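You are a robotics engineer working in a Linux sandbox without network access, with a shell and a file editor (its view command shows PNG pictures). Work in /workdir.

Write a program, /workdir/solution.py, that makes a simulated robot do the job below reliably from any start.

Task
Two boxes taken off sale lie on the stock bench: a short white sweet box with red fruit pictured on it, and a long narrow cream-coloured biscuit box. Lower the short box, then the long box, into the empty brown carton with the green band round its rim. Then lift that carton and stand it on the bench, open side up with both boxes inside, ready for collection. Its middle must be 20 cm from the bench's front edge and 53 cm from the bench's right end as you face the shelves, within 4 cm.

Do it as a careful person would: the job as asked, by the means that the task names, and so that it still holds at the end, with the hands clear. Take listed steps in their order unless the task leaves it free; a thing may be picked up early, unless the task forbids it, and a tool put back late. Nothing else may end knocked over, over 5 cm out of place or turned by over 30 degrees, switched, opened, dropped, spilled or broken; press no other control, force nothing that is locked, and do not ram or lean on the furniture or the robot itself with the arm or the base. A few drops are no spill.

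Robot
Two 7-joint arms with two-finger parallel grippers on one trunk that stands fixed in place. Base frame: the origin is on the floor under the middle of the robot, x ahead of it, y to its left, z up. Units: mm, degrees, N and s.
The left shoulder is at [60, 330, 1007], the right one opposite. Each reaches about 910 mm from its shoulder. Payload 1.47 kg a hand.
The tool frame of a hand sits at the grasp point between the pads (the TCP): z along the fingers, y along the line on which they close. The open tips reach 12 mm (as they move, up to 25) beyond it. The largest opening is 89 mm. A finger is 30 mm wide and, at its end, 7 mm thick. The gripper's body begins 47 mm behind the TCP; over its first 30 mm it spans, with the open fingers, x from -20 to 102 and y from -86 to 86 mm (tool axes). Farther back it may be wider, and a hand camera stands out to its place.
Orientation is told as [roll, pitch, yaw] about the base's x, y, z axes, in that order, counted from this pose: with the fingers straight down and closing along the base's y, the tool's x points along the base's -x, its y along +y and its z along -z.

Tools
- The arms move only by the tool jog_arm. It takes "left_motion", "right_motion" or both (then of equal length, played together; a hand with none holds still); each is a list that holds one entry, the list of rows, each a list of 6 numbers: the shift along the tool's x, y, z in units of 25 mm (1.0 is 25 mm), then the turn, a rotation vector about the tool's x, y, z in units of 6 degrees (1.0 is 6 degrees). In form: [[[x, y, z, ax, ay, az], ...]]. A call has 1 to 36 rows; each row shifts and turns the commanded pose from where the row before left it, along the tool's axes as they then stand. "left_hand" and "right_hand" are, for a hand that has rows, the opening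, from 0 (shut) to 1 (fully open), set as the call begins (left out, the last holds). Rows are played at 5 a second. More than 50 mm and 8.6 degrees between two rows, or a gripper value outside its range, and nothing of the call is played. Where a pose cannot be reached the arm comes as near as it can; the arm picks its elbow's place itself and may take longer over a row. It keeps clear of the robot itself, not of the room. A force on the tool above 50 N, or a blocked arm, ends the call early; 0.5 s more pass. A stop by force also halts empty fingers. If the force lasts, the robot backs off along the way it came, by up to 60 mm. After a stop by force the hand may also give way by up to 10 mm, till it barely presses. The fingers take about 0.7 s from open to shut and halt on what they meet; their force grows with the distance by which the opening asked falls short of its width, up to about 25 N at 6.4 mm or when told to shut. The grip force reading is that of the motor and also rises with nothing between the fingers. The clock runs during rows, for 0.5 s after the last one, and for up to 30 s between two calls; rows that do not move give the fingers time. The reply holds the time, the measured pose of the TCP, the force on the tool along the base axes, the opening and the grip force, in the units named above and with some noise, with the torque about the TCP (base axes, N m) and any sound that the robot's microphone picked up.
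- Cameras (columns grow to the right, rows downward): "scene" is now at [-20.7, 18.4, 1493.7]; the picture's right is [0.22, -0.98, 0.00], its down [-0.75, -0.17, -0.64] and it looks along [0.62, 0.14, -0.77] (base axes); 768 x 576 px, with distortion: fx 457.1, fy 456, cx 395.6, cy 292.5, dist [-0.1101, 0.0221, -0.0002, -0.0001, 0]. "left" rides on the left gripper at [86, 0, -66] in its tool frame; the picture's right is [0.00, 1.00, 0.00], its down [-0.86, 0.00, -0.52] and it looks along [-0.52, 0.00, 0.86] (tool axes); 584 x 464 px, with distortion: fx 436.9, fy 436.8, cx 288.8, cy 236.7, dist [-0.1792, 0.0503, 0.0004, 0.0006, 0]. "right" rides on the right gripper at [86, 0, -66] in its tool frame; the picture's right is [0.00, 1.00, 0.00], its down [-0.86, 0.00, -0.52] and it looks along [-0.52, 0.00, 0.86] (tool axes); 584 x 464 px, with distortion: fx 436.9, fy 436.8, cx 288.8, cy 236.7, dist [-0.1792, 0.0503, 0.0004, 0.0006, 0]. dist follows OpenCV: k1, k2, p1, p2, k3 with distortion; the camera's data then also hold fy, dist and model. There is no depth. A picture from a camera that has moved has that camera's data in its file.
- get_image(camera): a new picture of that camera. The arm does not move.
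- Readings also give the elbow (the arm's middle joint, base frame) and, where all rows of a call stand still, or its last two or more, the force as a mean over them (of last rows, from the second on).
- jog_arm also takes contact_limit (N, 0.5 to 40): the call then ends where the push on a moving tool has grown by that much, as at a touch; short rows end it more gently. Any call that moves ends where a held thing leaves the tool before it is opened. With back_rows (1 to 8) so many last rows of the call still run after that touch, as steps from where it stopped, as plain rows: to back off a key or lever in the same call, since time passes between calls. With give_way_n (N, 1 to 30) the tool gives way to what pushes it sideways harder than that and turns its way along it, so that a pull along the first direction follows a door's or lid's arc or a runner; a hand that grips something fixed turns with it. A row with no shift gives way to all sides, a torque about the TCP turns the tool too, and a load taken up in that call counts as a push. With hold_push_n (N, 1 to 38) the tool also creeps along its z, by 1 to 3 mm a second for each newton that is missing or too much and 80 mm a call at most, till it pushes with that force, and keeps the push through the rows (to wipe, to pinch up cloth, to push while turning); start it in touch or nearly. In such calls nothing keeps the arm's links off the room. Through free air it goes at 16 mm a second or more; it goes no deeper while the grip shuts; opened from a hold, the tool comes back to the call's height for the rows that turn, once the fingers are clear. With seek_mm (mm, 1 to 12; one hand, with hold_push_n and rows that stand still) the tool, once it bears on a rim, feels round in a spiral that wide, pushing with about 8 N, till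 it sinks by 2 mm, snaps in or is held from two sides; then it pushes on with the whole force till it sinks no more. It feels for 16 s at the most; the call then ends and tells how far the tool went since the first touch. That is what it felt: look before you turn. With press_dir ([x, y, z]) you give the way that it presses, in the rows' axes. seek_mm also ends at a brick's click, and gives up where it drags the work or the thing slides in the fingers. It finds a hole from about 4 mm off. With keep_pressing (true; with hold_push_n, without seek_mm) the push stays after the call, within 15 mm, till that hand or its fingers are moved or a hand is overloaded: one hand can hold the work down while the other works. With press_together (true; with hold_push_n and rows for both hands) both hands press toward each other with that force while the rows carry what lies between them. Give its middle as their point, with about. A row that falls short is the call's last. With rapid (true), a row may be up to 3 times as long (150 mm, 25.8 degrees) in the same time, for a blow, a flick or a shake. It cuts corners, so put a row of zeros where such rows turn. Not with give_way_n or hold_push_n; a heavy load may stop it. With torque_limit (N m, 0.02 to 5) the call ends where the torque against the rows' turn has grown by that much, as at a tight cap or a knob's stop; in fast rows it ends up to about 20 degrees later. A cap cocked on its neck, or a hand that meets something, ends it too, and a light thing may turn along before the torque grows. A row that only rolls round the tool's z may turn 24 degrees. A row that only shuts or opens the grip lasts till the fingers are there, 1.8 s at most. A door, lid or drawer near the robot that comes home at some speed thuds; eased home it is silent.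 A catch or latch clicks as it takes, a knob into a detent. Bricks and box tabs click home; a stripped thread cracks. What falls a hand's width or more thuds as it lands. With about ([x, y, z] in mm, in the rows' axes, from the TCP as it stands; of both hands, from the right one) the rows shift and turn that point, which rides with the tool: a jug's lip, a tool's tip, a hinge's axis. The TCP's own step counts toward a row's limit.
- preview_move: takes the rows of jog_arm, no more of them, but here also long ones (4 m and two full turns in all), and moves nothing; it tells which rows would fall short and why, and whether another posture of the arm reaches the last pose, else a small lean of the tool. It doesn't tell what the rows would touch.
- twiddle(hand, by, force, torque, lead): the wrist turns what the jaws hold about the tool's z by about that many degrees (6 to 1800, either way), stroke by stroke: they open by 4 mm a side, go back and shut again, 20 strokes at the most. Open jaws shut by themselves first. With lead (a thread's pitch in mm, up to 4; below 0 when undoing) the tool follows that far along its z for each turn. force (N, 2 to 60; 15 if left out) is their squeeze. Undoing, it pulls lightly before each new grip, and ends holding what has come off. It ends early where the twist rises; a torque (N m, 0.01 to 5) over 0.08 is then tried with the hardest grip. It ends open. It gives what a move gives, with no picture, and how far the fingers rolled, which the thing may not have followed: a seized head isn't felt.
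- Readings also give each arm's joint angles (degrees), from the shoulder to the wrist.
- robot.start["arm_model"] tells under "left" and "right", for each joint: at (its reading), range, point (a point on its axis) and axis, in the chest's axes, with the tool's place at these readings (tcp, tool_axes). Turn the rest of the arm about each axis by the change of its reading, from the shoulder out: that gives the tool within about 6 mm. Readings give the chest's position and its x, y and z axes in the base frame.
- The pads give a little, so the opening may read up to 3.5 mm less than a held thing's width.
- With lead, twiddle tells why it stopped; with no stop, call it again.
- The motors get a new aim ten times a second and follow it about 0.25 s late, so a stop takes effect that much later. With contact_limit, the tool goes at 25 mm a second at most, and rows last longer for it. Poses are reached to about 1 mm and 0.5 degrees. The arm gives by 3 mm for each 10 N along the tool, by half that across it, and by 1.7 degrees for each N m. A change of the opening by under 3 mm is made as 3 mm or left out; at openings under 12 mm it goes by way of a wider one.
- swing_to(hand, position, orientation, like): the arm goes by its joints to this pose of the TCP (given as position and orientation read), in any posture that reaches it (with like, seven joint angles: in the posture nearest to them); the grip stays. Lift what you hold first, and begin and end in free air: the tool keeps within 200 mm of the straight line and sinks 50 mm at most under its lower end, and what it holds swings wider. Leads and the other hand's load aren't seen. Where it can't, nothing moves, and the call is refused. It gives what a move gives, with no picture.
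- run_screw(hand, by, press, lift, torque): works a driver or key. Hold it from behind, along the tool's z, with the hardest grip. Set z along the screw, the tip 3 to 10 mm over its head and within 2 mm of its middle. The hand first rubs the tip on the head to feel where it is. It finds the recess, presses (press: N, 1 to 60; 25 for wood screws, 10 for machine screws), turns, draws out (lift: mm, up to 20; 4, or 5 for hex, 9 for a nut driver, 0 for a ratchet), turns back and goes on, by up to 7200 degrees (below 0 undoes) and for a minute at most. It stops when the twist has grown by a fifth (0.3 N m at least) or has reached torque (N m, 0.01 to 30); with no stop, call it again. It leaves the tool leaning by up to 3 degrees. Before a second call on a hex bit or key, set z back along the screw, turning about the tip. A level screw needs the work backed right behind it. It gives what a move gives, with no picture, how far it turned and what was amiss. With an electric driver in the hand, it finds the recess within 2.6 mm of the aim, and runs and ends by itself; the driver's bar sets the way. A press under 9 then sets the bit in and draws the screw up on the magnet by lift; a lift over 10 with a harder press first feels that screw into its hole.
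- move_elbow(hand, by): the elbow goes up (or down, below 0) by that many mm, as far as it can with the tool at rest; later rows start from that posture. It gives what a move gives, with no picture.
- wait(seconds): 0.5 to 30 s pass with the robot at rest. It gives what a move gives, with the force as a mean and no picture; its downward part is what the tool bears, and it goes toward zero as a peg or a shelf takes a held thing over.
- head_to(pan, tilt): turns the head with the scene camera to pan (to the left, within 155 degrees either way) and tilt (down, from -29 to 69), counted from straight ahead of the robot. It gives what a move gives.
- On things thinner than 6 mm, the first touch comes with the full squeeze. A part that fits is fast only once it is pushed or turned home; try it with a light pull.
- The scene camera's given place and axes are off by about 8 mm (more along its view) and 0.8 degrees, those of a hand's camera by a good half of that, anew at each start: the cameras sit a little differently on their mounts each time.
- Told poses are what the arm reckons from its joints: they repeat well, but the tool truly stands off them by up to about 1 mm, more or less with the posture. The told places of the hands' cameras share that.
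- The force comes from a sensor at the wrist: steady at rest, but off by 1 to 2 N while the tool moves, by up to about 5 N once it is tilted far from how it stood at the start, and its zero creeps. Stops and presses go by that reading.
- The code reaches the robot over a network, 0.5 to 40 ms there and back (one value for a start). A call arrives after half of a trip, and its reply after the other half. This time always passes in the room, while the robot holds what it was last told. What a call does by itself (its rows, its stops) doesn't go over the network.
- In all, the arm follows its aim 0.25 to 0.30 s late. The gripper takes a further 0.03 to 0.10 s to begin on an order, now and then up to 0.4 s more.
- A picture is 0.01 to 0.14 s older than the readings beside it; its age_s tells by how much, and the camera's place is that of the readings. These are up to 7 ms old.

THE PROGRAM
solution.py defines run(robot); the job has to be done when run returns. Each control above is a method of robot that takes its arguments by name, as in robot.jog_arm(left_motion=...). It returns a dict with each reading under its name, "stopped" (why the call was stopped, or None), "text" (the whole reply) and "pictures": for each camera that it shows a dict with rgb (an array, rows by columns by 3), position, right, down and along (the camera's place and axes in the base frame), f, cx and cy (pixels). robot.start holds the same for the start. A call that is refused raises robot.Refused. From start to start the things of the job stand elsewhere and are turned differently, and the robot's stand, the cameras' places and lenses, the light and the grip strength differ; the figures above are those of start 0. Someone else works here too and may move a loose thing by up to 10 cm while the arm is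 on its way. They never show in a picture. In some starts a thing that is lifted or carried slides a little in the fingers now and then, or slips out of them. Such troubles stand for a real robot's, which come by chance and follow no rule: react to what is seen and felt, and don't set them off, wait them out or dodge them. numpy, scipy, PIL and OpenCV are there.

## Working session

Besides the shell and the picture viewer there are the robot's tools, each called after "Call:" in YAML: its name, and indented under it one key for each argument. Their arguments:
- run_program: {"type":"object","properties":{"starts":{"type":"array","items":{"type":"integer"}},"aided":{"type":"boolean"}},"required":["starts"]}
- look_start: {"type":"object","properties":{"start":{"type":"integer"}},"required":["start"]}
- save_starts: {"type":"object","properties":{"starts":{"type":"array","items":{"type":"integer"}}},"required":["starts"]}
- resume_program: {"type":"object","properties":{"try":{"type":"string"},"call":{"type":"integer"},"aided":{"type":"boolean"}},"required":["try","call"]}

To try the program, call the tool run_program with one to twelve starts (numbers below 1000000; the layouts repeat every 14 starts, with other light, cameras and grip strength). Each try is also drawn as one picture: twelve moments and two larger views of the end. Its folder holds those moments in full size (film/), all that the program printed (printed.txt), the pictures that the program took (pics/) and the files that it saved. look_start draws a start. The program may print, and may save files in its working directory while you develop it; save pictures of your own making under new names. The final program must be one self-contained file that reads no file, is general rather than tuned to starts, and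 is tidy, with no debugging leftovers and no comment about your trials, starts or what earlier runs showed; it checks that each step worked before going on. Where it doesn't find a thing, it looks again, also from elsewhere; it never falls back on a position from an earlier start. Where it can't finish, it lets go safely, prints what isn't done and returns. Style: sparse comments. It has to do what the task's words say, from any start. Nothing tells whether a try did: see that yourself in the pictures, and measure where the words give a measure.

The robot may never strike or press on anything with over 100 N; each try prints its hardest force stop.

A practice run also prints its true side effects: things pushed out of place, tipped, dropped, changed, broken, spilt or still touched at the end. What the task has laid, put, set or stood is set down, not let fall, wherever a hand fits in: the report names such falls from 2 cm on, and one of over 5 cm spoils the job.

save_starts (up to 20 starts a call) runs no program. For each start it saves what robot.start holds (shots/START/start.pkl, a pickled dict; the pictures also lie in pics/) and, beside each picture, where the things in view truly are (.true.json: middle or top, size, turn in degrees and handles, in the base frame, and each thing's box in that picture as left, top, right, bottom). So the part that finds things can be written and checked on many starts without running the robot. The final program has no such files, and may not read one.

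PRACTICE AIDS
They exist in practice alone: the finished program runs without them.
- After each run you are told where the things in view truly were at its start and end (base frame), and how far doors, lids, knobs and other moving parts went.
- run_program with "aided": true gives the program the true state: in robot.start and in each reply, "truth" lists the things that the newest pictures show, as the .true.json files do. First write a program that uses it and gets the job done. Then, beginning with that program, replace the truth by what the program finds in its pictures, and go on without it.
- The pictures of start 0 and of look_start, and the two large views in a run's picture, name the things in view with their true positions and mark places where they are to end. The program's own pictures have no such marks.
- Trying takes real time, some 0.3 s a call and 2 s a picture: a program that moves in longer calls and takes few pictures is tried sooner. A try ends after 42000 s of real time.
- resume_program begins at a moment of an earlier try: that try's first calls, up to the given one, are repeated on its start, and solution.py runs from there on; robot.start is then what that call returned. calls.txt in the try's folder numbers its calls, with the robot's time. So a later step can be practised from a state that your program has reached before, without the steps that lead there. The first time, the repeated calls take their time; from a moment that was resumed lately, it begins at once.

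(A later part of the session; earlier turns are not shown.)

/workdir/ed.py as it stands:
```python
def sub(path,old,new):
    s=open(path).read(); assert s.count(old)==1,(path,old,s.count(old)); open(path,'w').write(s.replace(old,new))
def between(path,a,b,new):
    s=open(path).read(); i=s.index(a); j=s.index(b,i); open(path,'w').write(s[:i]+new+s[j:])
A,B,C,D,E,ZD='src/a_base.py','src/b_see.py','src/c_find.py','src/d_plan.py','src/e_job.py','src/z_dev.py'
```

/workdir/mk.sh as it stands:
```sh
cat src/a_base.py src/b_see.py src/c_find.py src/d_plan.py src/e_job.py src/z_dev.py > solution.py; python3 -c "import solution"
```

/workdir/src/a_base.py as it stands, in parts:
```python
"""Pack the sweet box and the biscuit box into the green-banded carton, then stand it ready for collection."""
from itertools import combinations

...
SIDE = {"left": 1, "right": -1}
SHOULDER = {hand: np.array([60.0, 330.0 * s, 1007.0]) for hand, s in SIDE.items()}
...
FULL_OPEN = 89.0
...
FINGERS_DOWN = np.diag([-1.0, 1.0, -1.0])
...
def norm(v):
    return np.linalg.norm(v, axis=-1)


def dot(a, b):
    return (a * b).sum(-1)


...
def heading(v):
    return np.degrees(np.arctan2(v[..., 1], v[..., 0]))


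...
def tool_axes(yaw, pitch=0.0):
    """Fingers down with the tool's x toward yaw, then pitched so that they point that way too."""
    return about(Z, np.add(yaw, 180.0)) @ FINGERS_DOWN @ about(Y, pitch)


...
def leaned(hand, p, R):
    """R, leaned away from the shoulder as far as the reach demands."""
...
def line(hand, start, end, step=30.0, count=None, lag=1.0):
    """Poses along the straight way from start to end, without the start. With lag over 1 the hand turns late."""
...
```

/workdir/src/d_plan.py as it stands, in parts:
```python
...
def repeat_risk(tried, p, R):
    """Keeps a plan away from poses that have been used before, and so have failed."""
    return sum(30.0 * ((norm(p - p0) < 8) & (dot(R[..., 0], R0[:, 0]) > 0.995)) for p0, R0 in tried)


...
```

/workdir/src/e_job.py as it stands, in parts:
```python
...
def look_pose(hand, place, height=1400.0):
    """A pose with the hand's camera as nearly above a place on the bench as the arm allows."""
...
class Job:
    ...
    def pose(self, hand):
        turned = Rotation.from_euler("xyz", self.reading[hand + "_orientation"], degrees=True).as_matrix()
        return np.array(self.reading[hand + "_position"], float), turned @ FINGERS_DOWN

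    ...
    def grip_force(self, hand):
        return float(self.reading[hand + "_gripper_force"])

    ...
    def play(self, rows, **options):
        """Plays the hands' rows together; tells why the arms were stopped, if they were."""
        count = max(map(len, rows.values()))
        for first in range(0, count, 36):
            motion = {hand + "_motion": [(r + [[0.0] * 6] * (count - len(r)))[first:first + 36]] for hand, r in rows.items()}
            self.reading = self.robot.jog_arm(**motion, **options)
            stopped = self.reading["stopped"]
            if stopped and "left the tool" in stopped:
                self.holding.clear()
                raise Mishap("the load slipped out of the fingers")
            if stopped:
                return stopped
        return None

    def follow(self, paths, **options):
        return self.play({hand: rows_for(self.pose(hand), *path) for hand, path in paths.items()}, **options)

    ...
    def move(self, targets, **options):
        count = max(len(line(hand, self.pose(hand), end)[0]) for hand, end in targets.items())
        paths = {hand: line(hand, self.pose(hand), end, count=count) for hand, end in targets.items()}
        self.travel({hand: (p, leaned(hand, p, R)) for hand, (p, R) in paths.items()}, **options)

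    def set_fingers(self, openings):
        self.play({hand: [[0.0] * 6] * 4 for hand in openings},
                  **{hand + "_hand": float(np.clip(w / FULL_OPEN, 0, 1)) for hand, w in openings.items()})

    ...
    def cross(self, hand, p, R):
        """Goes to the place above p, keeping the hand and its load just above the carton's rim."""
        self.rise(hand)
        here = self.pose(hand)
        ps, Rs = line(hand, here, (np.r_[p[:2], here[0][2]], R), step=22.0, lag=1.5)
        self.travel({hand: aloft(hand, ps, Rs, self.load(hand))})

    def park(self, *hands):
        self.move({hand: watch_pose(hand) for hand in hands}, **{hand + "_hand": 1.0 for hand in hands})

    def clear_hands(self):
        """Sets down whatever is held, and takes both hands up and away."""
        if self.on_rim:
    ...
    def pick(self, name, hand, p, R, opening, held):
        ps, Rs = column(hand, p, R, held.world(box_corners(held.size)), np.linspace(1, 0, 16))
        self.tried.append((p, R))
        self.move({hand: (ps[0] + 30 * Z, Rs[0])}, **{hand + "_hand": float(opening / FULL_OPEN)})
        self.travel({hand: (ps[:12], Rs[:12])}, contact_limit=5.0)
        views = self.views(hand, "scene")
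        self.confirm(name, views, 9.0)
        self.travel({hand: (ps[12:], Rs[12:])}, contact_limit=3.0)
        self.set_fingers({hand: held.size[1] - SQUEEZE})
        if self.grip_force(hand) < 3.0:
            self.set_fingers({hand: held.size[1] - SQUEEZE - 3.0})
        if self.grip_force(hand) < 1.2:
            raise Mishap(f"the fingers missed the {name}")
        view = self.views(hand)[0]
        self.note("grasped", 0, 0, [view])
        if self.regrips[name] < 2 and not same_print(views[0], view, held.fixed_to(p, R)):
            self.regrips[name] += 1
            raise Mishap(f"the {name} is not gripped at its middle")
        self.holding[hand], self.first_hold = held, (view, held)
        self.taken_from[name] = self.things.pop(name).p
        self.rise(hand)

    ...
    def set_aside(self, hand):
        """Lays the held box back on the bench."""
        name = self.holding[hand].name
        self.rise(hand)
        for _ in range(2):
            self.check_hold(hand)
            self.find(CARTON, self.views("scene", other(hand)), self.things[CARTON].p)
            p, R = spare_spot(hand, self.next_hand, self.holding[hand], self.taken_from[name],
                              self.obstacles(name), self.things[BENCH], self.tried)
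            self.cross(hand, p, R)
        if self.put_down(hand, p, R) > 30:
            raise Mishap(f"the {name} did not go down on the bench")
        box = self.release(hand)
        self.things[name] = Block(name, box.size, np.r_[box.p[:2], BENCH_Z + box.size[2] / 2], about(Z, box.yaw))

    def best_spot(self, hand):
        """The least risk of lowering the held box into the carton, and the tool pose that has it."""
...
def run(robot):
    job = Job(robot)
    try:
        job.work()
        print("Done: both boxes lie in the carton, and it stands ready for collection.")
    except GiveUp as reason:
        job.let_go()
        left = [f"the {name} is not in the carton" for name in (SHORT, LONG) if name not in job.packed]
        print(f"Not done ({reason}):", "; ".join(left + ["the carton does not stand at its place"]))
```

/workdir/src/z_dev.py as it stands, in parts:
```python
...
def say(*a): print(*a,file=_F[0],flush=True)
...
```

```bash
cd /workdir && cat > src/y_survey.py <<'E'

def _work(self):
    h='right'; r=self.robot
    def steps(p,R,n=4):
        ps,Rs=line(h,self.pose(h),(np.array(p,float),R),count=4*n); Rs=leaned(h,ps,Rs)
        for k in range(n): self.follow({h:(ps[4*k:4*k+4],Rs[4*k:4*k+4])})
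    def swing(p,R,like):
        try:
            self.reading=r.swing_to(hand=h,position=list(map(float,p)),orientation=list(map(float,Rotation.from_matrix(R@FINGERS_DOWN).as_euler('xyz',degrees=True))),like=like)
            say(self.reading['text'].split('\n')[0][:200], self.reading[h+'_elbow'])
        except r.Refused as e: say('refused',e)
    def up():
        self.reading=r.move_elbow(hand=h,by=150); say(self.reading[h+'_elbow'])
    self.park(*SIDE)
    p,R=look_pose(h,np.array([570.,-454])); p=p+(-25,-70,0); pick=np.array([570,-453,1125.]),tool_axes(102.5); over=np.array([612,-20,1110.]),tool_axes(-170)
    say('plain'); self.move({h:(p,R)}); steps(*pick); up(); steps(*over); self.park(h)
    say('elbow up first'); self.move({h:(p,R)}); up(); steps(*pick); steps(*over); self.park(h)
    say('swing'); self.move({h:(p,R)}); swing(*pick,[-13,20,0,70,0,90,-100]); steps(*over); self.park(h)
    say('swing in place'); self.move({h:(p,R)}); self.move({h:pick}); q=self.reading[h+'_joint angles']; swing(*pick,[-13,20,0,q[3],0,q[5],q[6]]); self.park(h)
    say('near pick'); near=np.array([420,-450,1125.]),tool_axes(80); swing(*near,[-13,0,0,70,0,90,-100]); steps(*over); self.park(h)
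    say('near pick, jog'); self.move({h:near}); up(); steps(*over); self.park(h)
Job.work=_work
E
cat src/a_base.py src/b_see.py src/c_find.py src/d_plan.py src/e_job.py src/y_survey.py src/z_dev.py > solution.py
```

```text
(no output)
```

Call:
run_program:
  starts: [41]
  aided: true

```text
start 41: the program ran to its end; ended at 143 s after 52 calls; force stops 0; side effects: none; picture: runs/025_start41/film.png
truly, at the start (base frame, mm): haw sweet box middle [570.0, -454.0, 805.0], turned 12.0 degrees; green-banded carton middle [615.0, 29.0, 900.0], turned -174.0 degrees; cream biscuit box middle [525.0, 417.0, 803.0], turned 138.0 degrees; stock bench top [767.0, -50.0, 780.0], turned -90.0 degrees
truly, at the end (base frame, mm): haw sweet box middle [570.0, -454.0, 805.0], turned 12.0 degrees; green-banded carton middle [615.0, 29.0, 900.0], turned -174.0 degrees; cream biscuit box middle [525.0, 417.0, 803.0], turned 138.0 degrees; stock bench top [767.0, -50.0, 780.0], turned -90.0 degrees; surface spray trigger middle [698.0, 610.0, 1005.0], turned to -0.0 degrees (shut 0.0, open 20.0); front flap of the carton of toast middle [799.0, -575.0, 1086.0], turned to 9.0 degrees (shut -90.0, open 60.0)
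truly, parts that move: surface spray trigger turns from 0 (shut) to 20 (open) degrees: -0 at the start, -0 to -0 on the way, -0 at the end; front flap of the carton of toast turns from -90 (shut) to 60 (open) degrees: 9 at the start, 9 to 9 on the way, 9 at the end
Done: both boxes lie in the carton, and it stands ready for collection.
```

```bash
cd /workdir && cat runs/025_start41/trace.txt | sed -E 's/ w[0-9.]+ g[0-9.]+ F\[[^]]*\]//g; s/\.[0-9]//g; s/^ +#[0-9]+ //; s/right hand out of reach, approached as far as the arm can//' | cut -c1-170
```

```text
t8 l [460, 370, 1260] [0, -12, -75] q[-8, -4, -6, 73, 12, 110, 96] r [460, -370, 1260] [0, -11, 75] q[15, -5, -26, 73, 10, 110, 98]  
plain
t11 r [482, -507, 1297] [0, 33, 166] q[27, -27, -34, 95, -19, 73, 5]  
t13 r [504, -494, 1254] [12, 22, -161] q[35, -22, -42, 93, -17, 78, -23]  
t14 r [525, -480, 1210] [14, 8, -134] q[42, -13, -51, 90, -11, 81, -55]  
t17 r [548, -467, 1167] [8, 0, -106] q[47, 3, -65, 84, 4, 86, -92]  
t18 r [570, -453, 1125] [0, 0, -77] q[32, 18, -58, 76, 15, 94, -126]  
t19 r [569, -453, 1125] [0, 0, -77] q[21, 14, -42, 77, 9, 92, -122] move_elbow 
[175, -324, 1282]
t21 r [580, -343, 1121] [0, 0, -54] q[27, 12, -34, 79, 6, 91, -132]  
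t22 r [589, -236, 1118] [-0, 0, -31] q[31, 16, -26, 74, 7, 92, -143]  
t24 r [601, -128, 1112] [0, -0, -9] q[33, 25, -18, 61, 8, 95, -154]  
t25 r [613, -21, 1111] [1, -5, 9] q[35, 35, -12, 47, 7, 94, -163]  
t34 r [468, -350, 1250] [-3, -10, 91] q[33, -7, -38, 76, 7, 107, 86]  
t35 r [460, -369, 1258] [0, -12, 75] q[30, -6, -39, 74, 9, 109, 99]  
elbow up first
t39 r [482, -508, 1297] [0, 33, 166] q[40, -32, -40, 95, -28, 77, 11]  
t40 r [482, -508, 1297] [0, 33, 166] q[21, -26, -31, 96, -15, 73, 3] move_elbow 
[-10, -386, 1289]
t41 r [503, -494, 1254] [12, 21, -161] q[28, -19, -38, 93, -13, 78, -26]  
t43 r [526, -480, 1210] [14, 8, -133] q[34, -11, -45, 90, -8, 81, -57]  
t44 r [547, -468, 1168] [8, 0, -106] q[34, 2, -51, 84, 2, 86, -91]  
t46 r [569, -453, 1124] [-0, 0, -77] q[25, 15, -48, 77, 11, 93, -124]  
t47 r [580, -344, 1120] [-0, -0, -54] q[32, 12, -40, 79, 7, 91, -132]  
t49 r [590, -237, 1116] [0, 0, -31] q[38, 16, -36, 75, 10, 92, -145]  
t51 r [601, -128, 1114] [-0, 0, -10] q[38, 27, -28, 60, 12, 97, -156]  
t53 r [611, -19, 1110] [2, -5, 9] q[40, 35, -20, 48, 12, 93, -165]  
t61 r [469, -351, 1252] [-3, -10, 91] q[43, -7, -47, 75, 7, 108, 86]  
t62 r [460, -369, 1260] [-0, -11, 75] q[40, -7, -47, 73, 7, 110, 100]  
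swing
t66 r [482, -508, 1297] [0, 33, 166] q[50, -36, -43, 93, -35, 80, 15]  
t69 r [570, -453, 1125] [0, 0, -77] q[-17, 11, 4, 77, -1, 92, -116] swing_to 
time_s: 69 [166, -359, 1283]
t71 r [580, -345, 1121] [-0, -0, -54] q[-11, 10, 11, 79, -2, 91, -126]  
t72 r [591, -236, 1118] [0, 0, -31] q[-8, 15, 22, 74, -6, 92, -135]  
t74 r [602, -129, 1113] [0, 0, -10] q[3, 26, 27, 60, -12, 96, -143]  
t75 r [610, -18, 1109] [1, -5, 10] q[14, 36, 31, 48, -19, 94, -153]  
t83 r [468, -351, 1251] [-3, -10, 91] q[-13, -5, 2, 75, 12, 108, 82]  
t84 r [460, -370, 1259] [0, -12, 75] q[-15, -4, 1, 73, 13, 111, 96]  
swing in place
t88 r [482, -508, 1297] [0, 33, 166] q[-10, -21, -11, 96, 0, 71, -8]  
t92 r [570, -453, 1124] [0, 0, -77] q[-2, 12, -14, 77, 3, 92, -118]  
t94 r [570, -453, 1124] [0, 0, -77] q[-14, 11, 1, 77, 0, 92, -116] swing_to 
time_s: 94 [164, -356, 1284]
t100 r [459, -370, 1261] [0, -11, 74] q[-11, -4, -3, 72, 12, 111, 96]  
near pick
t105 r [419, -449, 1125] [0, 0, -100] q[4, -19, -18, 109, -5, 89, -93] swing_to 
time_s: 105 [12, -349, 1299]
t106 r [468, -342, 1120] [-0, -0, -67] q[13, -13, -12, 105, -3, 88, -112]  
t108 r [515, -235, 1118] [0, -0, -38] q[20, -2, -8, 94, 0, 87, -129]  
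t110 r [563, -127, 1113] [0, 0, -12] q[23, 15, -2, 74, 1, 92, -146]  
t111 r [612, -19, 1108] [1, -5, 9] q[27, 34, 4, 48, -2, 93, -160]  
t119 r [467, -352, 1251] [-3, -10, 91] q[12, -6, -20, 76, 10, 107, 84]  
t120 r [459, -370, 1258] [0, -12, 74] q[10, -5, -22, 74, 11, 110, 98]  
near pick, jog
t127 r [421, -450, 1125] [0, 0, -99] q[36, -26, -41, 108, -16, 91, -82]  
t128 r [420, -450, 1125] [0, 0, -99] q[27, -23, -35, 109, -13, 90, -86] move_elbow 
[6, -391, 1293]
t129 r [469, -342, 1122] [0, -0, -67] q[37, -16, -32, 105, -8, 88, -106]  
t131 r [516, -235, 1118] [-0, -0, -38] q[43, -2, -31, 94, -1, 88, -129]  
t132 r [564, -127, 1113] [0, -0, -12] q[42, 16, -26, 74, 7, 91, -150]  
t134 r [612, -19, 1110] [2, -5, 9] q[38, 34, -18, 48, 11, 93, -165]  
t142 r [467, -351, 1252] [-3, -11, 91] q[39, -7, -43, 75, 7, 107, 86]  
t143 r [460, -370, 1260] [-0, -11, 75] q[36, -6, -44, 73, 8, 109, 100]  
cpu 070049325
```

```bash
cd /workdir && grep -c "def settle" src/e_job.py; python3 - <<'E'
from ed import *
sub(E,'''            if stopped and "left the tool" in stopped:
                self.holding.clear()
''','''            if stopped and "left the tool" in stopped and (self.holding or self.on_rim):
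                self.holding = {hand: box for hand, box in self.holding.items() if self.grip_force(hand) > 0.6}
''')
sub(E,'''    def set_fingers(self, openings):''','''    def settle(self, hand):
        """Brings back an elbow that has drifted aside, before the shoulder winds up to its stop."""
        joints = self.reading[hand + "_joint angles"]
        if abs(joints[2]) > 20:
            outward = float(SIDE[hand] * heading(self.pose(hand)[0] - SHOULDER[hand]))
            pose = {key: self.reading[f"{hand}_{key}"] for key in ("position", "orientation")}
            with suppress(self.robot.Refused):
                self.reading = self.robot.swing_to(hand=hand, like=[-outward, 0, 0, joints[3], 0, *joints[5:]], **pose)

    def set_fingers(self, openings):''')
sub(A,"from itertools import","from contextlib import suppress\nfrom itertools import")
sub(E,'''for hand in hands}, **{hand + "_hand": 1.0 for hand in hands})
''','''for hand in hands}, **{hand + "_hand": 1.0 for hand in hands})
        for hand in hands:
            self.settle(hand)
''')
sub(E,'''        self.move({hand: (ps[0] + 30 * Z, Rs[0])}, **{hand + "_hand": float(opening / FULL_OPEN)})
''','''        self.settle(hand)
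        self.move({hand: (ps[0] + 30 * Z, Rs[0])}, **{hand + "_hand": float(opening / FULL_OPEN)})
        self.settle(hand)
''')
sub(E,'''            self.cross(hand, p, R)
            if close:
''','''            try:
                self.cross(hand, p, R)
            except Mishap:
                self.tried.append((p, R))
                raise
            if close:
''')
sub(D,"sum(30.0 * ((norm(p - p0) < 8) & (dot(R[..., 0], R0[:, 0]) > 0.995)) for p0, R0 in tried)","sum(30.0 / (1 + (norm(p - p0) / 12) ** 2) * (dot(R[..., 0], R0[:, 0]) > 0.995) for p0, R0 in tried)")
sub(E,'''    except GiveUp as reason:''','''    except Exception as reason:''')
E
sh mk.sh; cat > q.sh <<'E'
# per run: mishaps, short rows, swings, extreme joint angles
for d in runs/$1_*; do python3 - $d <<'P'
import re,sys,numpy as np
t=open(sys.argv[1]+'/trace.txt').read(); q=np.array([eval(x) for x in re.findall(r'q(\[[^]]*\])',t)])
print(sys.argv[1][5:],'swings',t.count('swing_to'),'short',t.count('out of reach'),'q1',q[:,0].min(),q[:,0].max(),'q3',q[:,2].min(),q[:,2].max(),'q5',abs(q[:,4]).max(),'q7',q[:,6].min(),q[:,6].max(),'down',re.findall(r'^down (-?[\d.]+)',t,re.M),'minq',min(re.findall(r'^find \D+ q([\d.]+)',t,re.M)))
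P
done
E
```

```text
0
```

Call:
run_program:
  starts: [41,44,49,50,51,53,54,55]
  aided: true

```text
start 41: the program ran to its end; ended at 325 s after 162 calls; force stops 0; side effects: none; picture: runs/026_start41/film.png
truly, at the start (base frame, mm): haw sweet box middle [570.0, -454.0, 805.0], turned 12.0 degrees; green-banded carton middle [615.0, 29.0, 900.0], turned -174.0 degrees; cream biscuit box middle [525.0, 417.0, 803.0], turned 138.0 degrees; stock bench top [767.0, -50.0, 780.0], turned -90.0 degrees
truly, at the end (base frame, mm): haw sweet box middle [603.0, -248.0, 810.0]; green-banded carton middle [609.0, -200.0, 900.0], turned -174.0 degrees; cream biscuit box middle [607.0, -159.0, 808.0]; stock bench top [767.0, -50.0, 780.0], turned -90.0 degrees; surface spray trigger middle [698.0, 610.0, 1005.0], turned to -0.0 degrees (shut 0.0, open 20.0); front flap of the carton of toast middle [799.0, -575.0, 1086.0], turned to 9.0 degrees (shut -90.0, open 60.0)
truly, parts that move: front flap of the carton of toast turns from -90 (shut) to 60 (open) degrees: 9 at the start, 9 to 9 on the way, 9 at the end; surface spray trigger turns from 0 (shut) to 20 (open) degrees: -0 at the start, -0 to -0 on the way, -0 at the end; left flap of the carton of toast turns from -90 (shut) to 60 (open) degrees: 5 at the start, 5 to 5 on the way, 5 at the end; right bench cupboard door turns from 0 (shut) to 108 (open) degrees: 0 at the start, 0 to 0 on the way, 0 at the end; left bench cupboard door turns from 0 (shut) to 108 (open) degrees: 0 at the start, 0 to 0 on the way, 0 at the end; print key slides from 0 (shut) to 4 (open) mm: -0 at the start, -0 to -0 on the way, -0 at the end; printer power switch slides from 0 (shut) to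 14 (open) mm: 14 at the start, 14 to 14 on the way, 14 at the end; printer lid turns from 0 (shut) to 105 (open) degrees: -0 at the start, -0 to -0 on the way, -0 at the end
Looking again: the sweet box is not gripped at its middle
Done: both boxes lie in the carton, and it stands ready for collection.

start 44: the program ran to its end; ended at 296 s after 158 calls; force stops 0; side effects: none; picture: runs/026_start44/film.png
truly, at the start (base frame, mm): haw sweet box middle [635.0, -315.0, 805.0], turned 23.0 degrees; green-banded carton middle [620.0, -5.0, 900.0], turned -89.0 degrees; cream biscuit box middle [721.0, 300.0, 803.0], turned -2.0 degrees
truly, at the end (base frame, mm): haw sweet box middle [605.0, -200.0, 810.0]; green-banded carton middle [658.0, -200.0, 900.0], turned -89.0 degrees; cream biscuit box middle [702.0, -197.0, 808.0]; stock bench top [817.0, -50.0, 780.0], turned -90.0 degrees
truly, parts that move: front flap of the carton of toast turns from -90 (shut) to 60 (open) degrees: 9 at the start, 9 to 9 on the way, 9 at the end; left flap of the carton of toast turns from -90 (shut) to 60 (open) degrees: 5 at the start, 5 to 5 on the way, 5 at the end; right bench cupboard door turns from 0 (shut) to 108 (open) degrees: 0 at the start, 0 to 0 on the way, 0 at the end; left bench cupboard door turns from 0 (shut) to 108 (open) degrees: 0 at the start, 0 to 0 on the way, 0 at the end; surface spray trigger turns from 0 (shut) to 20 (open) degrees: -0 at the start, -0 to -0 on the way, -0 at the end; print key slides from 0 (shut) to 4 (open) mm: -0 at the start, -0 to -0 on the way, -0 at the end; printer power switch slides from 0 (shut) to 14 (open) mm: 14 at the start, 14 to 14 on the way, 14 at the end; printer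 lid turns from 0 (shut) to 105 (open) degrees: -0 at the start, -0 to -0 on the way, -0 at the end
Looking again: the biscuit box has been moved
Done: both boxes lie in the carton, and it stands ready for collection.

start 49: the program ran to its end; ended at 310 s after 158 calls; force stops 0; side effects: none; picture: runs/026_start49/film.png
truly, at the start (base frame, mm): haw sweet box middle [624.0, -404.0, 805.0], turned -23.0 degrees; green-banded carton middle [618.0, -14.0, 900.0], turned 90.0 degrees; cream biscuit box middle [644.0, 251.0, 803.0], turned 149.0 degrees; stock bench top [767.0, -50.0, 780.0], turned -90.0 degrees
truly, at the end (base frame, mm): haw sweet box middle [556.0, -193.0, 810.0]; green-banded carton middle [609.0, -199.0, 900.0], turned 90.0 degrees; cream biscuit box middle [647.0, -197.0, 808.0]; stock bench top [767.0, -50.0, 780.0], turned -90.0 degrees; surface spray trigger middle [698.0, 610.0, 1005.0], turned to -0.0 degrees (shut 0.0, open 20.0); front flap of the carton of toast middle [799.0, -575.0, 1086.0], turned to 9.0 degrees (shut -90.0, open 60.0)
truly, parts that move: front flap of the carton of toast turns from -90 (shut) to 60 (open) degrees: 9 at the start, 9 to 9 on the way, 9 at the end; surface spray trigger turns from 0 (shut) to 20 (open) degrees: -0 at the start, -0 to -0 on the way, -0 at the end; left flap of the carton of toast turns from -90 (shut) to 60 (open) degrees: 5 at the start, 5 to 5 on the way, 5 at the end; right bench cupboard door turns from 0 (shut) to 108 (open) degrees: 0 at the start, 0 to 0 on the way, 0 at the end; left bench cupboard door turns from 0 (shut) to 108 (open) degrees: 0 at the start, 0 to 0 on the way, 0 at the end; top drawer slides from 0 (shut) to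 475 (open) mm: 0 at the start, 0 to 0 on the way, 0 at the end; print key slides from 0 (shut) to 4 (open) mm: -0 at the start, -0 to -0 on the way, -0 at the end; printer power switch slides from 0 (shut) to 14 (open) mm: 14 at the start, 14 to 14 on the way, 14 at the end
Looking again: something was in the way
Done: both boxes lie in the carton, and it stands ready for collection.

start 50: the program ran to its end; ended at 231 s after 124 calls; force stops 0; side effects: none; picture: runs/026_start50/film.png
truly, at the start (base frame, mm): haw sweet box middle [505.0, -379.0, 805.0], turned 136.0 degrees; green-banded carton middle [550.0, -10.0, 900.0], turned 65.0 degrees; cream biscuit box middle [605.0, 269.0, 803.0], turned 1.0 degrees; stock bench top [718.0, 0.0, 780.0], turned -90.0 degrees
truly, at the end (base frame, mm): haw sweet box middle [511.0, -155.0, 810.0]; green-banded carton middle [558.0, -151.0, 900.0], turned 65.0 degrees; cream biscuit box middle [603.0, -173.0, 808.0]; stock bench top [718.0, 0.0, 780.0], turned -90.0 degrees; front flap of the carton of toast middle [749.0, -525.0, 1086.0], turned to 9.0 degrees (shut -90.0, open 60.0); surface spray trigger middle [648.0, 660.0, 1005.0], turned to -0.0 degrees (shut 0.0, open 20.0)
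truly, parts that move: front flap of the carton of toast turns from -90 (shut) to 60 (open) degrees: 9 at the start, 9 to 9 on the way, 9 at the end; left flap of the carton of toast turns from -90 (shut) to 60 (open) degrees: 5 at the start, 5 to 5 on the way, 5 at the end; surface spray trigger turns from 0 (shut) to 20 (open) degrees: -0 at the start, -0 to -0 on the way, -0 at the end; right bench cupboard door turns from 0 (shut) to 108 (open) degrees: 0 at the start, 0 to 0 on the way, 0 at the end; left bench cupboard door turns from 0 (shut) to 108 (open) degrees: 0 at the start, 0 to 0 on the way, 0 at the end; print key slides from 0 (shut) to 4 (open) mm: -0 at the start, -0 to -0 on the way, -0 at the end; printer power switch slides from 0 (shut) to 14 (open) mm: 14 at the start, 14 to 14 on the way, 14 at the end; printer lid turns from 0 (shut) to 105 (open) degrees: -0 at the start, -0 to -0 on the way, -0 at the end
Done: both boxes lie in the carton, and it stands ready for collection.

start 51: the program ran to its end; ended at 238 s after 123 calls; force stops 0; side effects: none; picture: runs/026_start51/film.png
truly, at the start (base frame, mm): haw sweet box middle [517.0, -416.0, 805.0], turned 179.0 degrees; green-banded carton middle [589.0, -94.0, 900.0], turned 153.0 degrees; cream biscuit box middle [499.0, 211.0, 803.0], turned -158.0 degrees; stock bench top [768.0, -100.0, 780.0], turned -90.0 degrees
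truly, at the end (base frame, mm): haw sweet box middle [625.0, -206.0, 810.0]; green-banded carton middle [609.0, -252.0, 900.0], turned 153.0 degrees; cream biscuit box middle [587.0, -294.0, 808.0]; stock bench top [768.0, -100.0, 780.0], turned -90.0 degrees; surface spray trigger middle [698.0, 560.0, 1005.0], turned to -0.0 degrees (shut 0.0, open 20.0)
truly, parts that move: surface spray trigger turns from 0 (shut) to 20 (open) degrees: -0 at the start, -0 to -0 on the way, -0 at the end; front flap of the carton of toast turns from -90 (shut) to 60 (open) degrees: 9 at the start, 9 to 9 on the way, 9 at the end; right bench cupboard door turns from 0 (shut) to 108 (open) degrees: 0 at the start, 0 to 0 on the way, 0 at the end; print key slides from 0 (shut) to 4 (open) mm: -0 at the start, -0 to -0 on the way, -0 at the end; left bench cupboard door turns from 0 (shut) to 108 (open) degrees: 0 at the start, 0 to 0 on the way, 0 at the end; top drawer slides from 0 (shut) to 475 (open) mm: 0 at the start, 0 to 0 on the way, 0 at the end; printer power switch slides from 0 (shut) to 14 (open) mm: 14 at the start, 14 to 14 on the way, 14 at the end; printer lid turns from 0 (shut) to 105 (open) degrees: -0 at the start, -0 to -0 on the way, -0 at the end
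Done: both boxes lie in the carton, and it stands ready for collection.

start 53: the program ran to its end; ended at 235 s after 123 calls; force stops 0; side effects: none; picture: runs/026_start53/film.png
truly, at the start (base frame, mm): haw sweet box middle [664.0, -370.0, 805.0], turned 10.0 degrees; green-banded carton middle [612.0, 1.0, 900.0], turned 103.0 degrees; cream biscuit box middle [775.0, 326.0, 803.0], turned 24.0 degrees
truly, at the end (base frame, mm): haw sweet box middle [704.0, -153.0, 810.0]; green-banded carton middle [659.0, -151.0, 900.0], turned 103.0 degrees; cream biscuit box middle [606.0, -160.0, 808.0]; stock bench top [817.0, 0.0, 780.0], turned -90.0 degrees
truly, parts that move: front flap of the carton of toast turns from -90 (shut) to 60 (open) degrees: 9 at the start, 9 to 9 on the way, 9 at the end; left flap of the carton of toast turns from -90 (shut) to 60 (open) degrees: 5 at the start, 5 to 5 on the way, 5 at the end; right bench cupboard door turns from 0 (shut) to 108 (open) degrees: 0 at the start, 0 to 0 on the way, 0 at the end; left bench cupboard door turns from 0 (shut) to 108 (open) degrees: 0 at the start, 0 to 0 on the way, 0 at the end; surface spray trigger turns from 0 (shut) to 20 (open) degrees: -0 at the start, -0 to -0 on the way, -0 at the end; print key slides from 0 (shut) to 4 (open) mm: -0 at the start, -0 to -0 on the way, -0 at the end; printer lid turns from 0 (shut) to 105 (open) degrees: -0 at the start, -0 to -0 on the way, -0 at the end; printer power switch slides from 0 (shut) to 14 (open) mm: 14 at the start, 14 to 14 on the way, 14 at the end
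Done: both boxes lie in the carton, and it stands ready for collection.

start 54: the program ran to its end; ended at 309 s after 159 calls; force stops 0; side effects: none; picture: runs/026_start54/film.png
truly, at the start (base frame, mm): haw sweet box middle [767.0, -236.0, 805.0], turned -83.0 degrees; green-banded carton middle [627.0, -10.0, 900.0], turned -12.0 degrees; cream biscuit box middle [507.0, 323.0, 803.0], turned -78.0 degrees; stock bench top [768.0, -50.0, 780.0], turned -90.0 degrees
truly, at the end (base frame, mm): haw sweet box middle [601.0, -249.0, 810.0]; green-banded carton middle [609.0, -202.0, 900.0], turned -12.0 degrees; cream biscuit box middle [622.0, -151.0, 808.0]; stock bench top [768.0, -50.0, 780.0], turned -90.0 degrees; surface spray trigger middle [698.0, 610.0, 1005.0], turned to -0.0 degrees (shut 0.0, open 20.0); front flap of the carton of toast middle [799.0, -575.0, 1086.0], turned to 9.0 degrees (shut -90.0, open 60.0)
truly, parts that move: front flap of the carton of toast turns from -90 (shut) to 60 (open) degrees: 9 at the start, 9 to 9 on the way, 9 at the end; surface spray trigger turns from 0 (shut) to 20 (open) degrees: -0 at the start, -0 to -0 on the way, -0 at the end; left flap of the carton of toast turns from -90 (shut) to 60 (open) degrees: 5 at the start, 5 to 5 on the way, 5 at the end; left bench cupboard door turns from 0 (shut) to 108 (open) degrees: 0 at the start, 0 to 0 on the way, 0 at the end; print key slides from 0 (shut) to 4 (open) mm: -0 at the start, -0 to -0 on the way, -0 at the end; printer power switch slides from 0 (shut) to 14 (open) mm: 14 at the start, 14 to 14 on the way, 14 at the end; printer lid turns from 0 (shut) to 105 (open) degrees: -0 at the start, -0 to -0 on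 the way, -0 at the end; top drawer slides from 0 (shut) to 475 (open) mm: 0 at the start, 0 to 0 on the way, 0 at the end
Looking again: the sweet box has been moved
Done: both boxes lie in the carton, and it stands ready for collection.

start 55: the program ran to its end; ended at 310 s after 157 calls; force stops 0; side effects: none; picture: runs/026_start55/film.png
truly, at the start (base frame, mm): haw sweet box middle [570.0, -454.0, 805.0], turned 12.0 degrees; green-banded carton middle [615.0, 29.0, 900.0], turned -174.0 degrees; cream biscuit box middle [525.0, 417.0, 803.0], turned 138.0 degrees; stock bench top [767.0, -50.0, 780.0], turned -90.0 degrees
truly, at the end (base frame, mm): haw sweet box middle [618.0, -156.0, 810.0]; green-banded carton middle [609.0, -199.0, 900.0], turned -174.0 degrees; cream biscuit box middle [615.0, -248.0, 808.0]; stock bench top [767.0, -50.0, 780.0], turned -90.0 degrees; surface spray trigger middle [698.0, 610.0, 1005.0], turned to -0.0 degrees (shut 0.0, open 20.0); front flap of the carton of toast middle [799.0, -575.0, 1086.0], turned to 9.0 degrees (shut -90.0, open 60.0)
truly, parts that move: front flap of the carton of toast turns from -90 (shut) to 60 (open) degrees: 9 at the start, 9 to 9 on the way, 9 at the end; surface spray trigger turns from 0 (shut) to 20 (open) degrees: -0 at the start, -0 to -0 on the way, -0 at the end; left flap of the carton of toast turns from -90 (shut) to 60 (open) degrees: 5 at the start, 5 to 5 on the way, 5 at the end; right bench cupboard door turns from 0 (shut) to 108 (open) degrees: 0 at the start, 0 to 0 on the way, 0 at the end; print key slides from 0 (shut) to 4 (open) mm: -0 at the start, -0 to -0 on the way, -0 at the end; top drawer slides from 0 (shut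) to 475 (open) mm: 0 at the start, 0 to 0 on the way, 0 at the end; printer power switch slides from 0 (shut) to 14 (open) mm: 14 at the start, 14 to 14 on the way, 14 at the end; printer lid turns from 0 (shut) to 105 (open) degrees: -0 at the start, -0 to -0 on the way, -0 at the end
Looking again: the biscuit box has been moved
Done: both boxes lie in the carton, and it stands ready for collection.
```

```bash
cd /workdir && sh q.sh 026; grep -h -B1 "swing_to" runs/026_start41/trace.txt | sed -E 's/ w[0-9.]+ g[0-9.]+ F\[[^]]*\]//g; s/\.[0-9]//g; s/^ +#[0-9]+ //' | grep -v "^--\|^plan\|^find" | cut -c1-150 | head -24
```

```text
026_start41 swings 2 short 0 q1 -25 53 q3 -44 41 q5 28 q7 -141 135 down ['-0.0', '-2.2'] minq 0.77
026_start44 swings 2 short 0 q1 -12 44 q3 -21 16 q5 31 q7 -89 119 down ['0.8', '1.9'] minq 0.68
026_start49 swings 2 short 0 q1 -35 56 q3 -48 43 q5 20 q7 -89 134 down ['0.1', '-0.1'] minq 0.70
026_start50 swings 3 short 0 q1 -24 45 q3 -37 30 q5 20 q7 -88 98 down ['0.1', '-0.6'] minq 0.72
026_start51 swings 2 short 0 q1 -8 62 q3 -50 10 q5 22 q7 -149 100 down ['0.4', '-0.5'] minq 0.64
026_start53 swings 2 short 0 q1 -11 47 q3 -22 16 q5 19 q7 -102 135 down ['0.4', '1.8'] minq 0.72
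026_start54 swings 1 short 0 q1 -24 45 q3 -36 34 q5 30 q7 -139 107 down ['1.6', '-5.7'] minq 0.74
026_start55 swings 2 short 0 q1 -26 31 q3 -28 26 q5 20 q7 -144 133 down ['0.6', '1.2'] minq 0.72
t13 l [459, 370, 1259] [0, -12, -75] q[1, -5, -14, 74, 12, 110, 96] r [460, -370, 1260] [-0, -12, 75] q[24, -6, -34, 73, 9, 110, 98]  
t15 r [460, -370, 1260] [-0, -12, 75] q[-3, -4, -10, 73, 12, 110, 96] swing_to 
t47 r [482, -508, 1297] [0, 33, 166] q[-25, -20, 0, 96, 7, 71, -13] swing_to 
```

```bash
cd /workdir && cat mk.sh && wc -l src/*.py && cat src/a_base.py
```

```text
cat src/a_base.py src/b_see.py src/c_find.py src/d_plan.py src/e_job.py src/z_dev.py > solution.py; python3 -c "import solution"
  223 src/a_base.py
  119 src/b_see.py
  267 src/c_find.py
   19 src/collect.py
  212 src/d_plan.py
  513 src/e_job.py
   11 src/x1.py
   11 src/x2.py
   22 src/y_survey.py
   44 src/z_dev.py
 1441 total
"""Pack the sweet box and the biscuit box into the green-banded carton, then stand it ready for collection."""
from contextlib import suppress
from itertools import combinations

import cv2
import numpy as np
from scipy.optimize import least_squares, minimize
from scipy.spatial import cKDTree
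from scipy.spatial.transform import Rotation

BENCH_Z = 780.0
SHORT, LONG, CARTON, STOCK, BENCH = "sweet box", "biscuit box", "carton", "stock carton", "bench"
SIZE = {SHORT: (150.0, 52.0, 50.0), LONG: (222.0, 56.0, 46.0), CARTON: (302.0, 263.0, 240.0),
        STOCK: (302.0, 263.0, 240.0), BENCH: (720.0, 1400.0, 0.0)}
WALL, FLAP_LEAN, FLAP_LENGTH = 7.0, 6.0, 130.0
RIM_Z, FLOOR_Z = BENCH_Z + SIZE[CARTON][2], BENCH_Z + 5.0
GOAL_FROM_FRONT, GOAL_FROM_RIGHT = 200.0, 530.0

SIDE = {"left": 1, "right": -1}
SHOULDER = {hand: np.array([60.0, 330.0 * s, 1007.0]) for hand, s in SIDE.items()}
UPPER_ARM, FOREARM, FOREARM_BEND = 297.7, 351.2, np.radians(12.75)
WRIST_BACK, WRIST_ASIDE, MAX_SPAN = 247.0, 76.0, 634.0
FULL_OPEN = 89.0
X, Y, Z = np.eye(3)
FINGERS_DOWN = np.diag([-1.0, 1.0, -1.0])


class Mishap(Exception):
    """A step went wrong, and is to be tried again after a new look."""


class GiveUp(Exception):
    """The job cannot be finished."""


# ---------------------------------------------------------------- geometry

def norm(v):
    return np.linalg.norm(v, axis=-1)


def dot(a, b):
    return (a * b).sum(-1)


def unit(v):
    return v / np.maximum(norm(v), 1e-9)[..., None]


def wrap(degrees, period=360.0):
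    return (degrees + period / 2) % period - period / 2


def turn(rotvec):
    """Rotation matrices from rotation vectors in degrees."""
    rotvec = np.array(rotvec, float)
    return Rotation.from_rotvec(rotvec.reshape(-1, 3), degrees=True).as_matrix().reshape(rotvec.shape + (3,))


def turn_of(matrix):
    return Rotation.from_matrix(matrix).as_rotvec(degrees=True)


def about(axis, degrees):
    return turn(np.multiply.outer(degrees, axis))


def apply(matrix, v):
    return (matrix @ np.asarray(v, float)[..., None])[..., 0]


def heading(v):
    return np.degrees(np.arctan2(v[..., 1], v[..., 0]))


def grid(*axes):
    return [a.ravel() for a in np.meshgrid(*axes, indexing="ij")]


def tool_axes(yaw, pitch=0.0):
    """Fingers down with the tool's x toward yaw, then pitched so that they point that way too."""
    return about(Z, np.add(yaw, 180.0)) @ FINGERS_DOWN @ about(Y, pitch)


class Block:
    """A cuboid with its middle p and axes R."""

    def __init__(self, name, size, p, R):
        self.name, self.size, self.p, self.R = name, np.array(size, float), np.array(p, float), np.array(R, float)

    @property
    def yaw(self):
        return float(heading(self.R[:, 0]))

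    def world(self, local):
        return self.p + np.asarray(local, float) @ self.R.T

    def local(self, points):
        return (points - self.p) @ self.R

    def seen_from(self, p, R):
        """The block in the frame with origin p and axes R."""
        return Block(self.name, self.size, (self.p - p) @ R, R.T @ self.R)

    def fixed_to(self, p, R):
        """The reverse of seen_from."""
        return Block(self.name, self.size, p + R @ self.p, R @ self.R)

    def moved(self, change):
        """The block shifted (mm) and turned (degrees) in its own axes."""
        return Block(self.name, self.size, self.world(change[:3]), self.R @ turn(change[3:]))

    def distance(self, points):
        over = np.abs(self.local(points)) - self.size / 2
        return norm(np.maximum(over, 0)) + np.minimum(over.max(-1), 0)

    def hides(self, eye, points, margin=3.0):
        """Whether the block stands between the eye and each point; a carton is open at the top."""
        start, way = self.local(eye), (points - eye) @ self.R
        way = np.where(np.abs(way) < 1e-6, 1e-6, way)
        half = self.size / 2 + margin
        a, b = (-half - start) / way, (half - start) / way
        enter, leave = np.minimum(a, b).max(-1), np.maximum(a, b).min(-1)
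        hidden = (enter < leave) & (enter < 1) & (leave > 0)
        if self.name == CARTON:
            at_rim = start + way * ((self.size[2] / 2 - start[2]) / way[..., 2:])
            through = (np.abs(at_rim[..., :2]) < self.size[:2] / 2 - WALL - margin).all(-1) | (enter < 0)
            hidden &= ~(through & (leave > 1))
        return hidden


# ---------------------------------------------------------------- arm

def posture(hand, p, R):
    """Wrist centre, forearm direction, wrist offset direction and span of the arm with its elbow up."""
    z = R[..., 2]
    back = p - WRIST_BACK * z
    fore = (back - SHOULDER[hand]) * [1, 1, 0]
    for _ in range(4):
        aside = unit(fore - dot(fore, z)[..., None] * z)
        wrist = back - WRIST_ASIDE * aside
        span = norm(wrist - SHOULDER[hand])
        out = unit(wrist - SHOULDER[hand])
        cos = (FOREARM ** 2 + span ** 2 - UPPER_ARM ** 2) / (2 * FOREARM * span)
        bend = (np.arccos(np.clip(cos, -1, 1)) + FOREARM_BEND)[..., None]
        fore = out * np.cos(bend) - unit(Z - out[..., 2:] * out) * np.sin(bend)
    return wrist, fore, aside, span


def reachable(hand, p, R, slack=3.0):
    _, fore, aside, span = posture(hand, p, R)
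    return ((span < MAX_SPAN + slack) & (span > 230) & (dot(fore, R[..., 2]) < np.cos(np.radians(18)))
            & (dot(aside, R[..., 0]) > np.cos(np.radians(155))))


def leaned(hand, p, R):
    """R, leaned away from the shoulder as far as the reach demands."""
    axis = unit(np.cross(p - SHOULDER[hand], Z))
    angle = np.zeros(np.shape(p)[:-1])
    for _ in range(5):
        span = posture(hand, p, turn(axis * angle[..., None]) @ R)[3]
        angle = np.clip(angle + (span - MAX_SPAN) / 4.0, 0, 45)
    return turn(axis * angle[..., None]) @ R


def tip_reach(width):
    """How far the fingertips stand beyond the grasp point."""
    return np.sqrt(55.0 ** 2 - (width / 2 - 8.9) ** 2) - 30.0


def hand_balls(width):
    """Spheres (x, y, z, radius) that cover the hand, in its own axes."""
    half, tip = width / 2, tip_reach(width)
    knuckle = 58.0 + 0.32 * width
    balls = [(90, 0, -76, 24), (55, 0, -100, 16), (-33, 0, -97, 29), (0, 0, -160, 42), (0, 0, -200, 42), (0, 0, -245, 43)]
    for s in (-1, 1):
        balls += [(x, s * (half + 4), tip - 4, 4) for x in (-11, 0, 11)]
        balls += [(x, s * (half + 6), tip - 17, 6) for x in (-9, 9)]
        balls += [(x, s * (half + 9), tip - 32, 9) for x in (-7, 7)]
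        balls += [(x, s * (knuckle - 10), z, 10) for x in (-7, 7) for z in (-52, -68)]
        balls += [(0, s * (half + 14), tip - 48, 15), (0, s * 33, -64, 21), (0, s * 25, -95, 30), (0, s * 14, -130, 38)]
    return np.array(balls + [(0, 48, -160, 13)], float)


def robot_balls(hand, p, R, width):
    """Centres and radii of spheres that cover the hand and the forearm at these poses."""
    balls = hand_balls(width)
    wrist, fore, aside, _ = posture(hand, p, R)
    across = np.cross(aside, R[..., 2])
    links = [wrist + 40 * aside] + [wrist + s * 45 * across - back * fore for s in (-1, 1) for back in (0, 55)]
    links += [wrist - back * fore for back in (0, 110, 160, 210, 270, 330)]
    centres = np.concatenate([p[..., None, :] + balls[:, :3] @ np.swapaxes(R, -1, -2), np.stack(links, -2)], -2)
    return centres, np.r_[balls[:, 3], [44] * 6, 48, 52, 56, 62, 66]


def split_axes(hand, p, R):
    """Tilt and yaw of the tool; the yaw counts from the arm's direction, so that the last joint's stop lies at 180."""
    axis = np.cross(-Z, R[..., 2])
    tilt = unit(axis) * np.degrees(np.arctan2(norm(axis), -R[..., 2, 2]))[..., None]
    return tilt, wrap(heading(apply(turn(-tilt), R[..., 0])) - heading(p - SHOULDER[hand]))


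def line(hand, start, end, step=30.0, count=None, lag=1.0):
    """Poses along the straight way from start to end, without the start. With lag over 1 the hand turns late."""
    (tilt0, yaw0), (tilt1, yaw1) = split_axes(hand, *start), split_axes(hand, *end)
    angle = np.hypot(norm(tilt1 - tilt0), yaw1 - yaw0)
    count = count or int(max(1, np.ceil(norm(end[0] - start[0]) / step), np.ceil(angle / 7.0)))
    t = np.arange(1, count + 1) / count
    p = start[0] + np.outer(t, end[0] - start[0])
    return p, turn(tilt0 + np.outer(t, tilt1 - tilt0)) @ tool_axes(heading(p - SHOULDER[hand]) + yaw0 + t ** lag * (yaw1 - yaw0))


def rows_for(start, p, R):
    """jog_arm rows that lead through these poses, cut up where a step would be too long."""
    rows, (p0, R0) = [], start
    for p1, R1 in zip(p, R):
        twist = turn_of(R0.T @ R1)
        parts = int(max(1, np.ceil(norm(p1 - p0) / 48.0), np.ceil(norm(twist) / 8.4)))
        for k in range(parts):
            shift = (R0 @ turn(twist * k / parts)).T @ (p1 - p0) / parts
            rows.append([*map(float, shift / 25.0), *map(float, twist / parts / 6.0)])
        p0, R0 = p1, R1
    return rows
```

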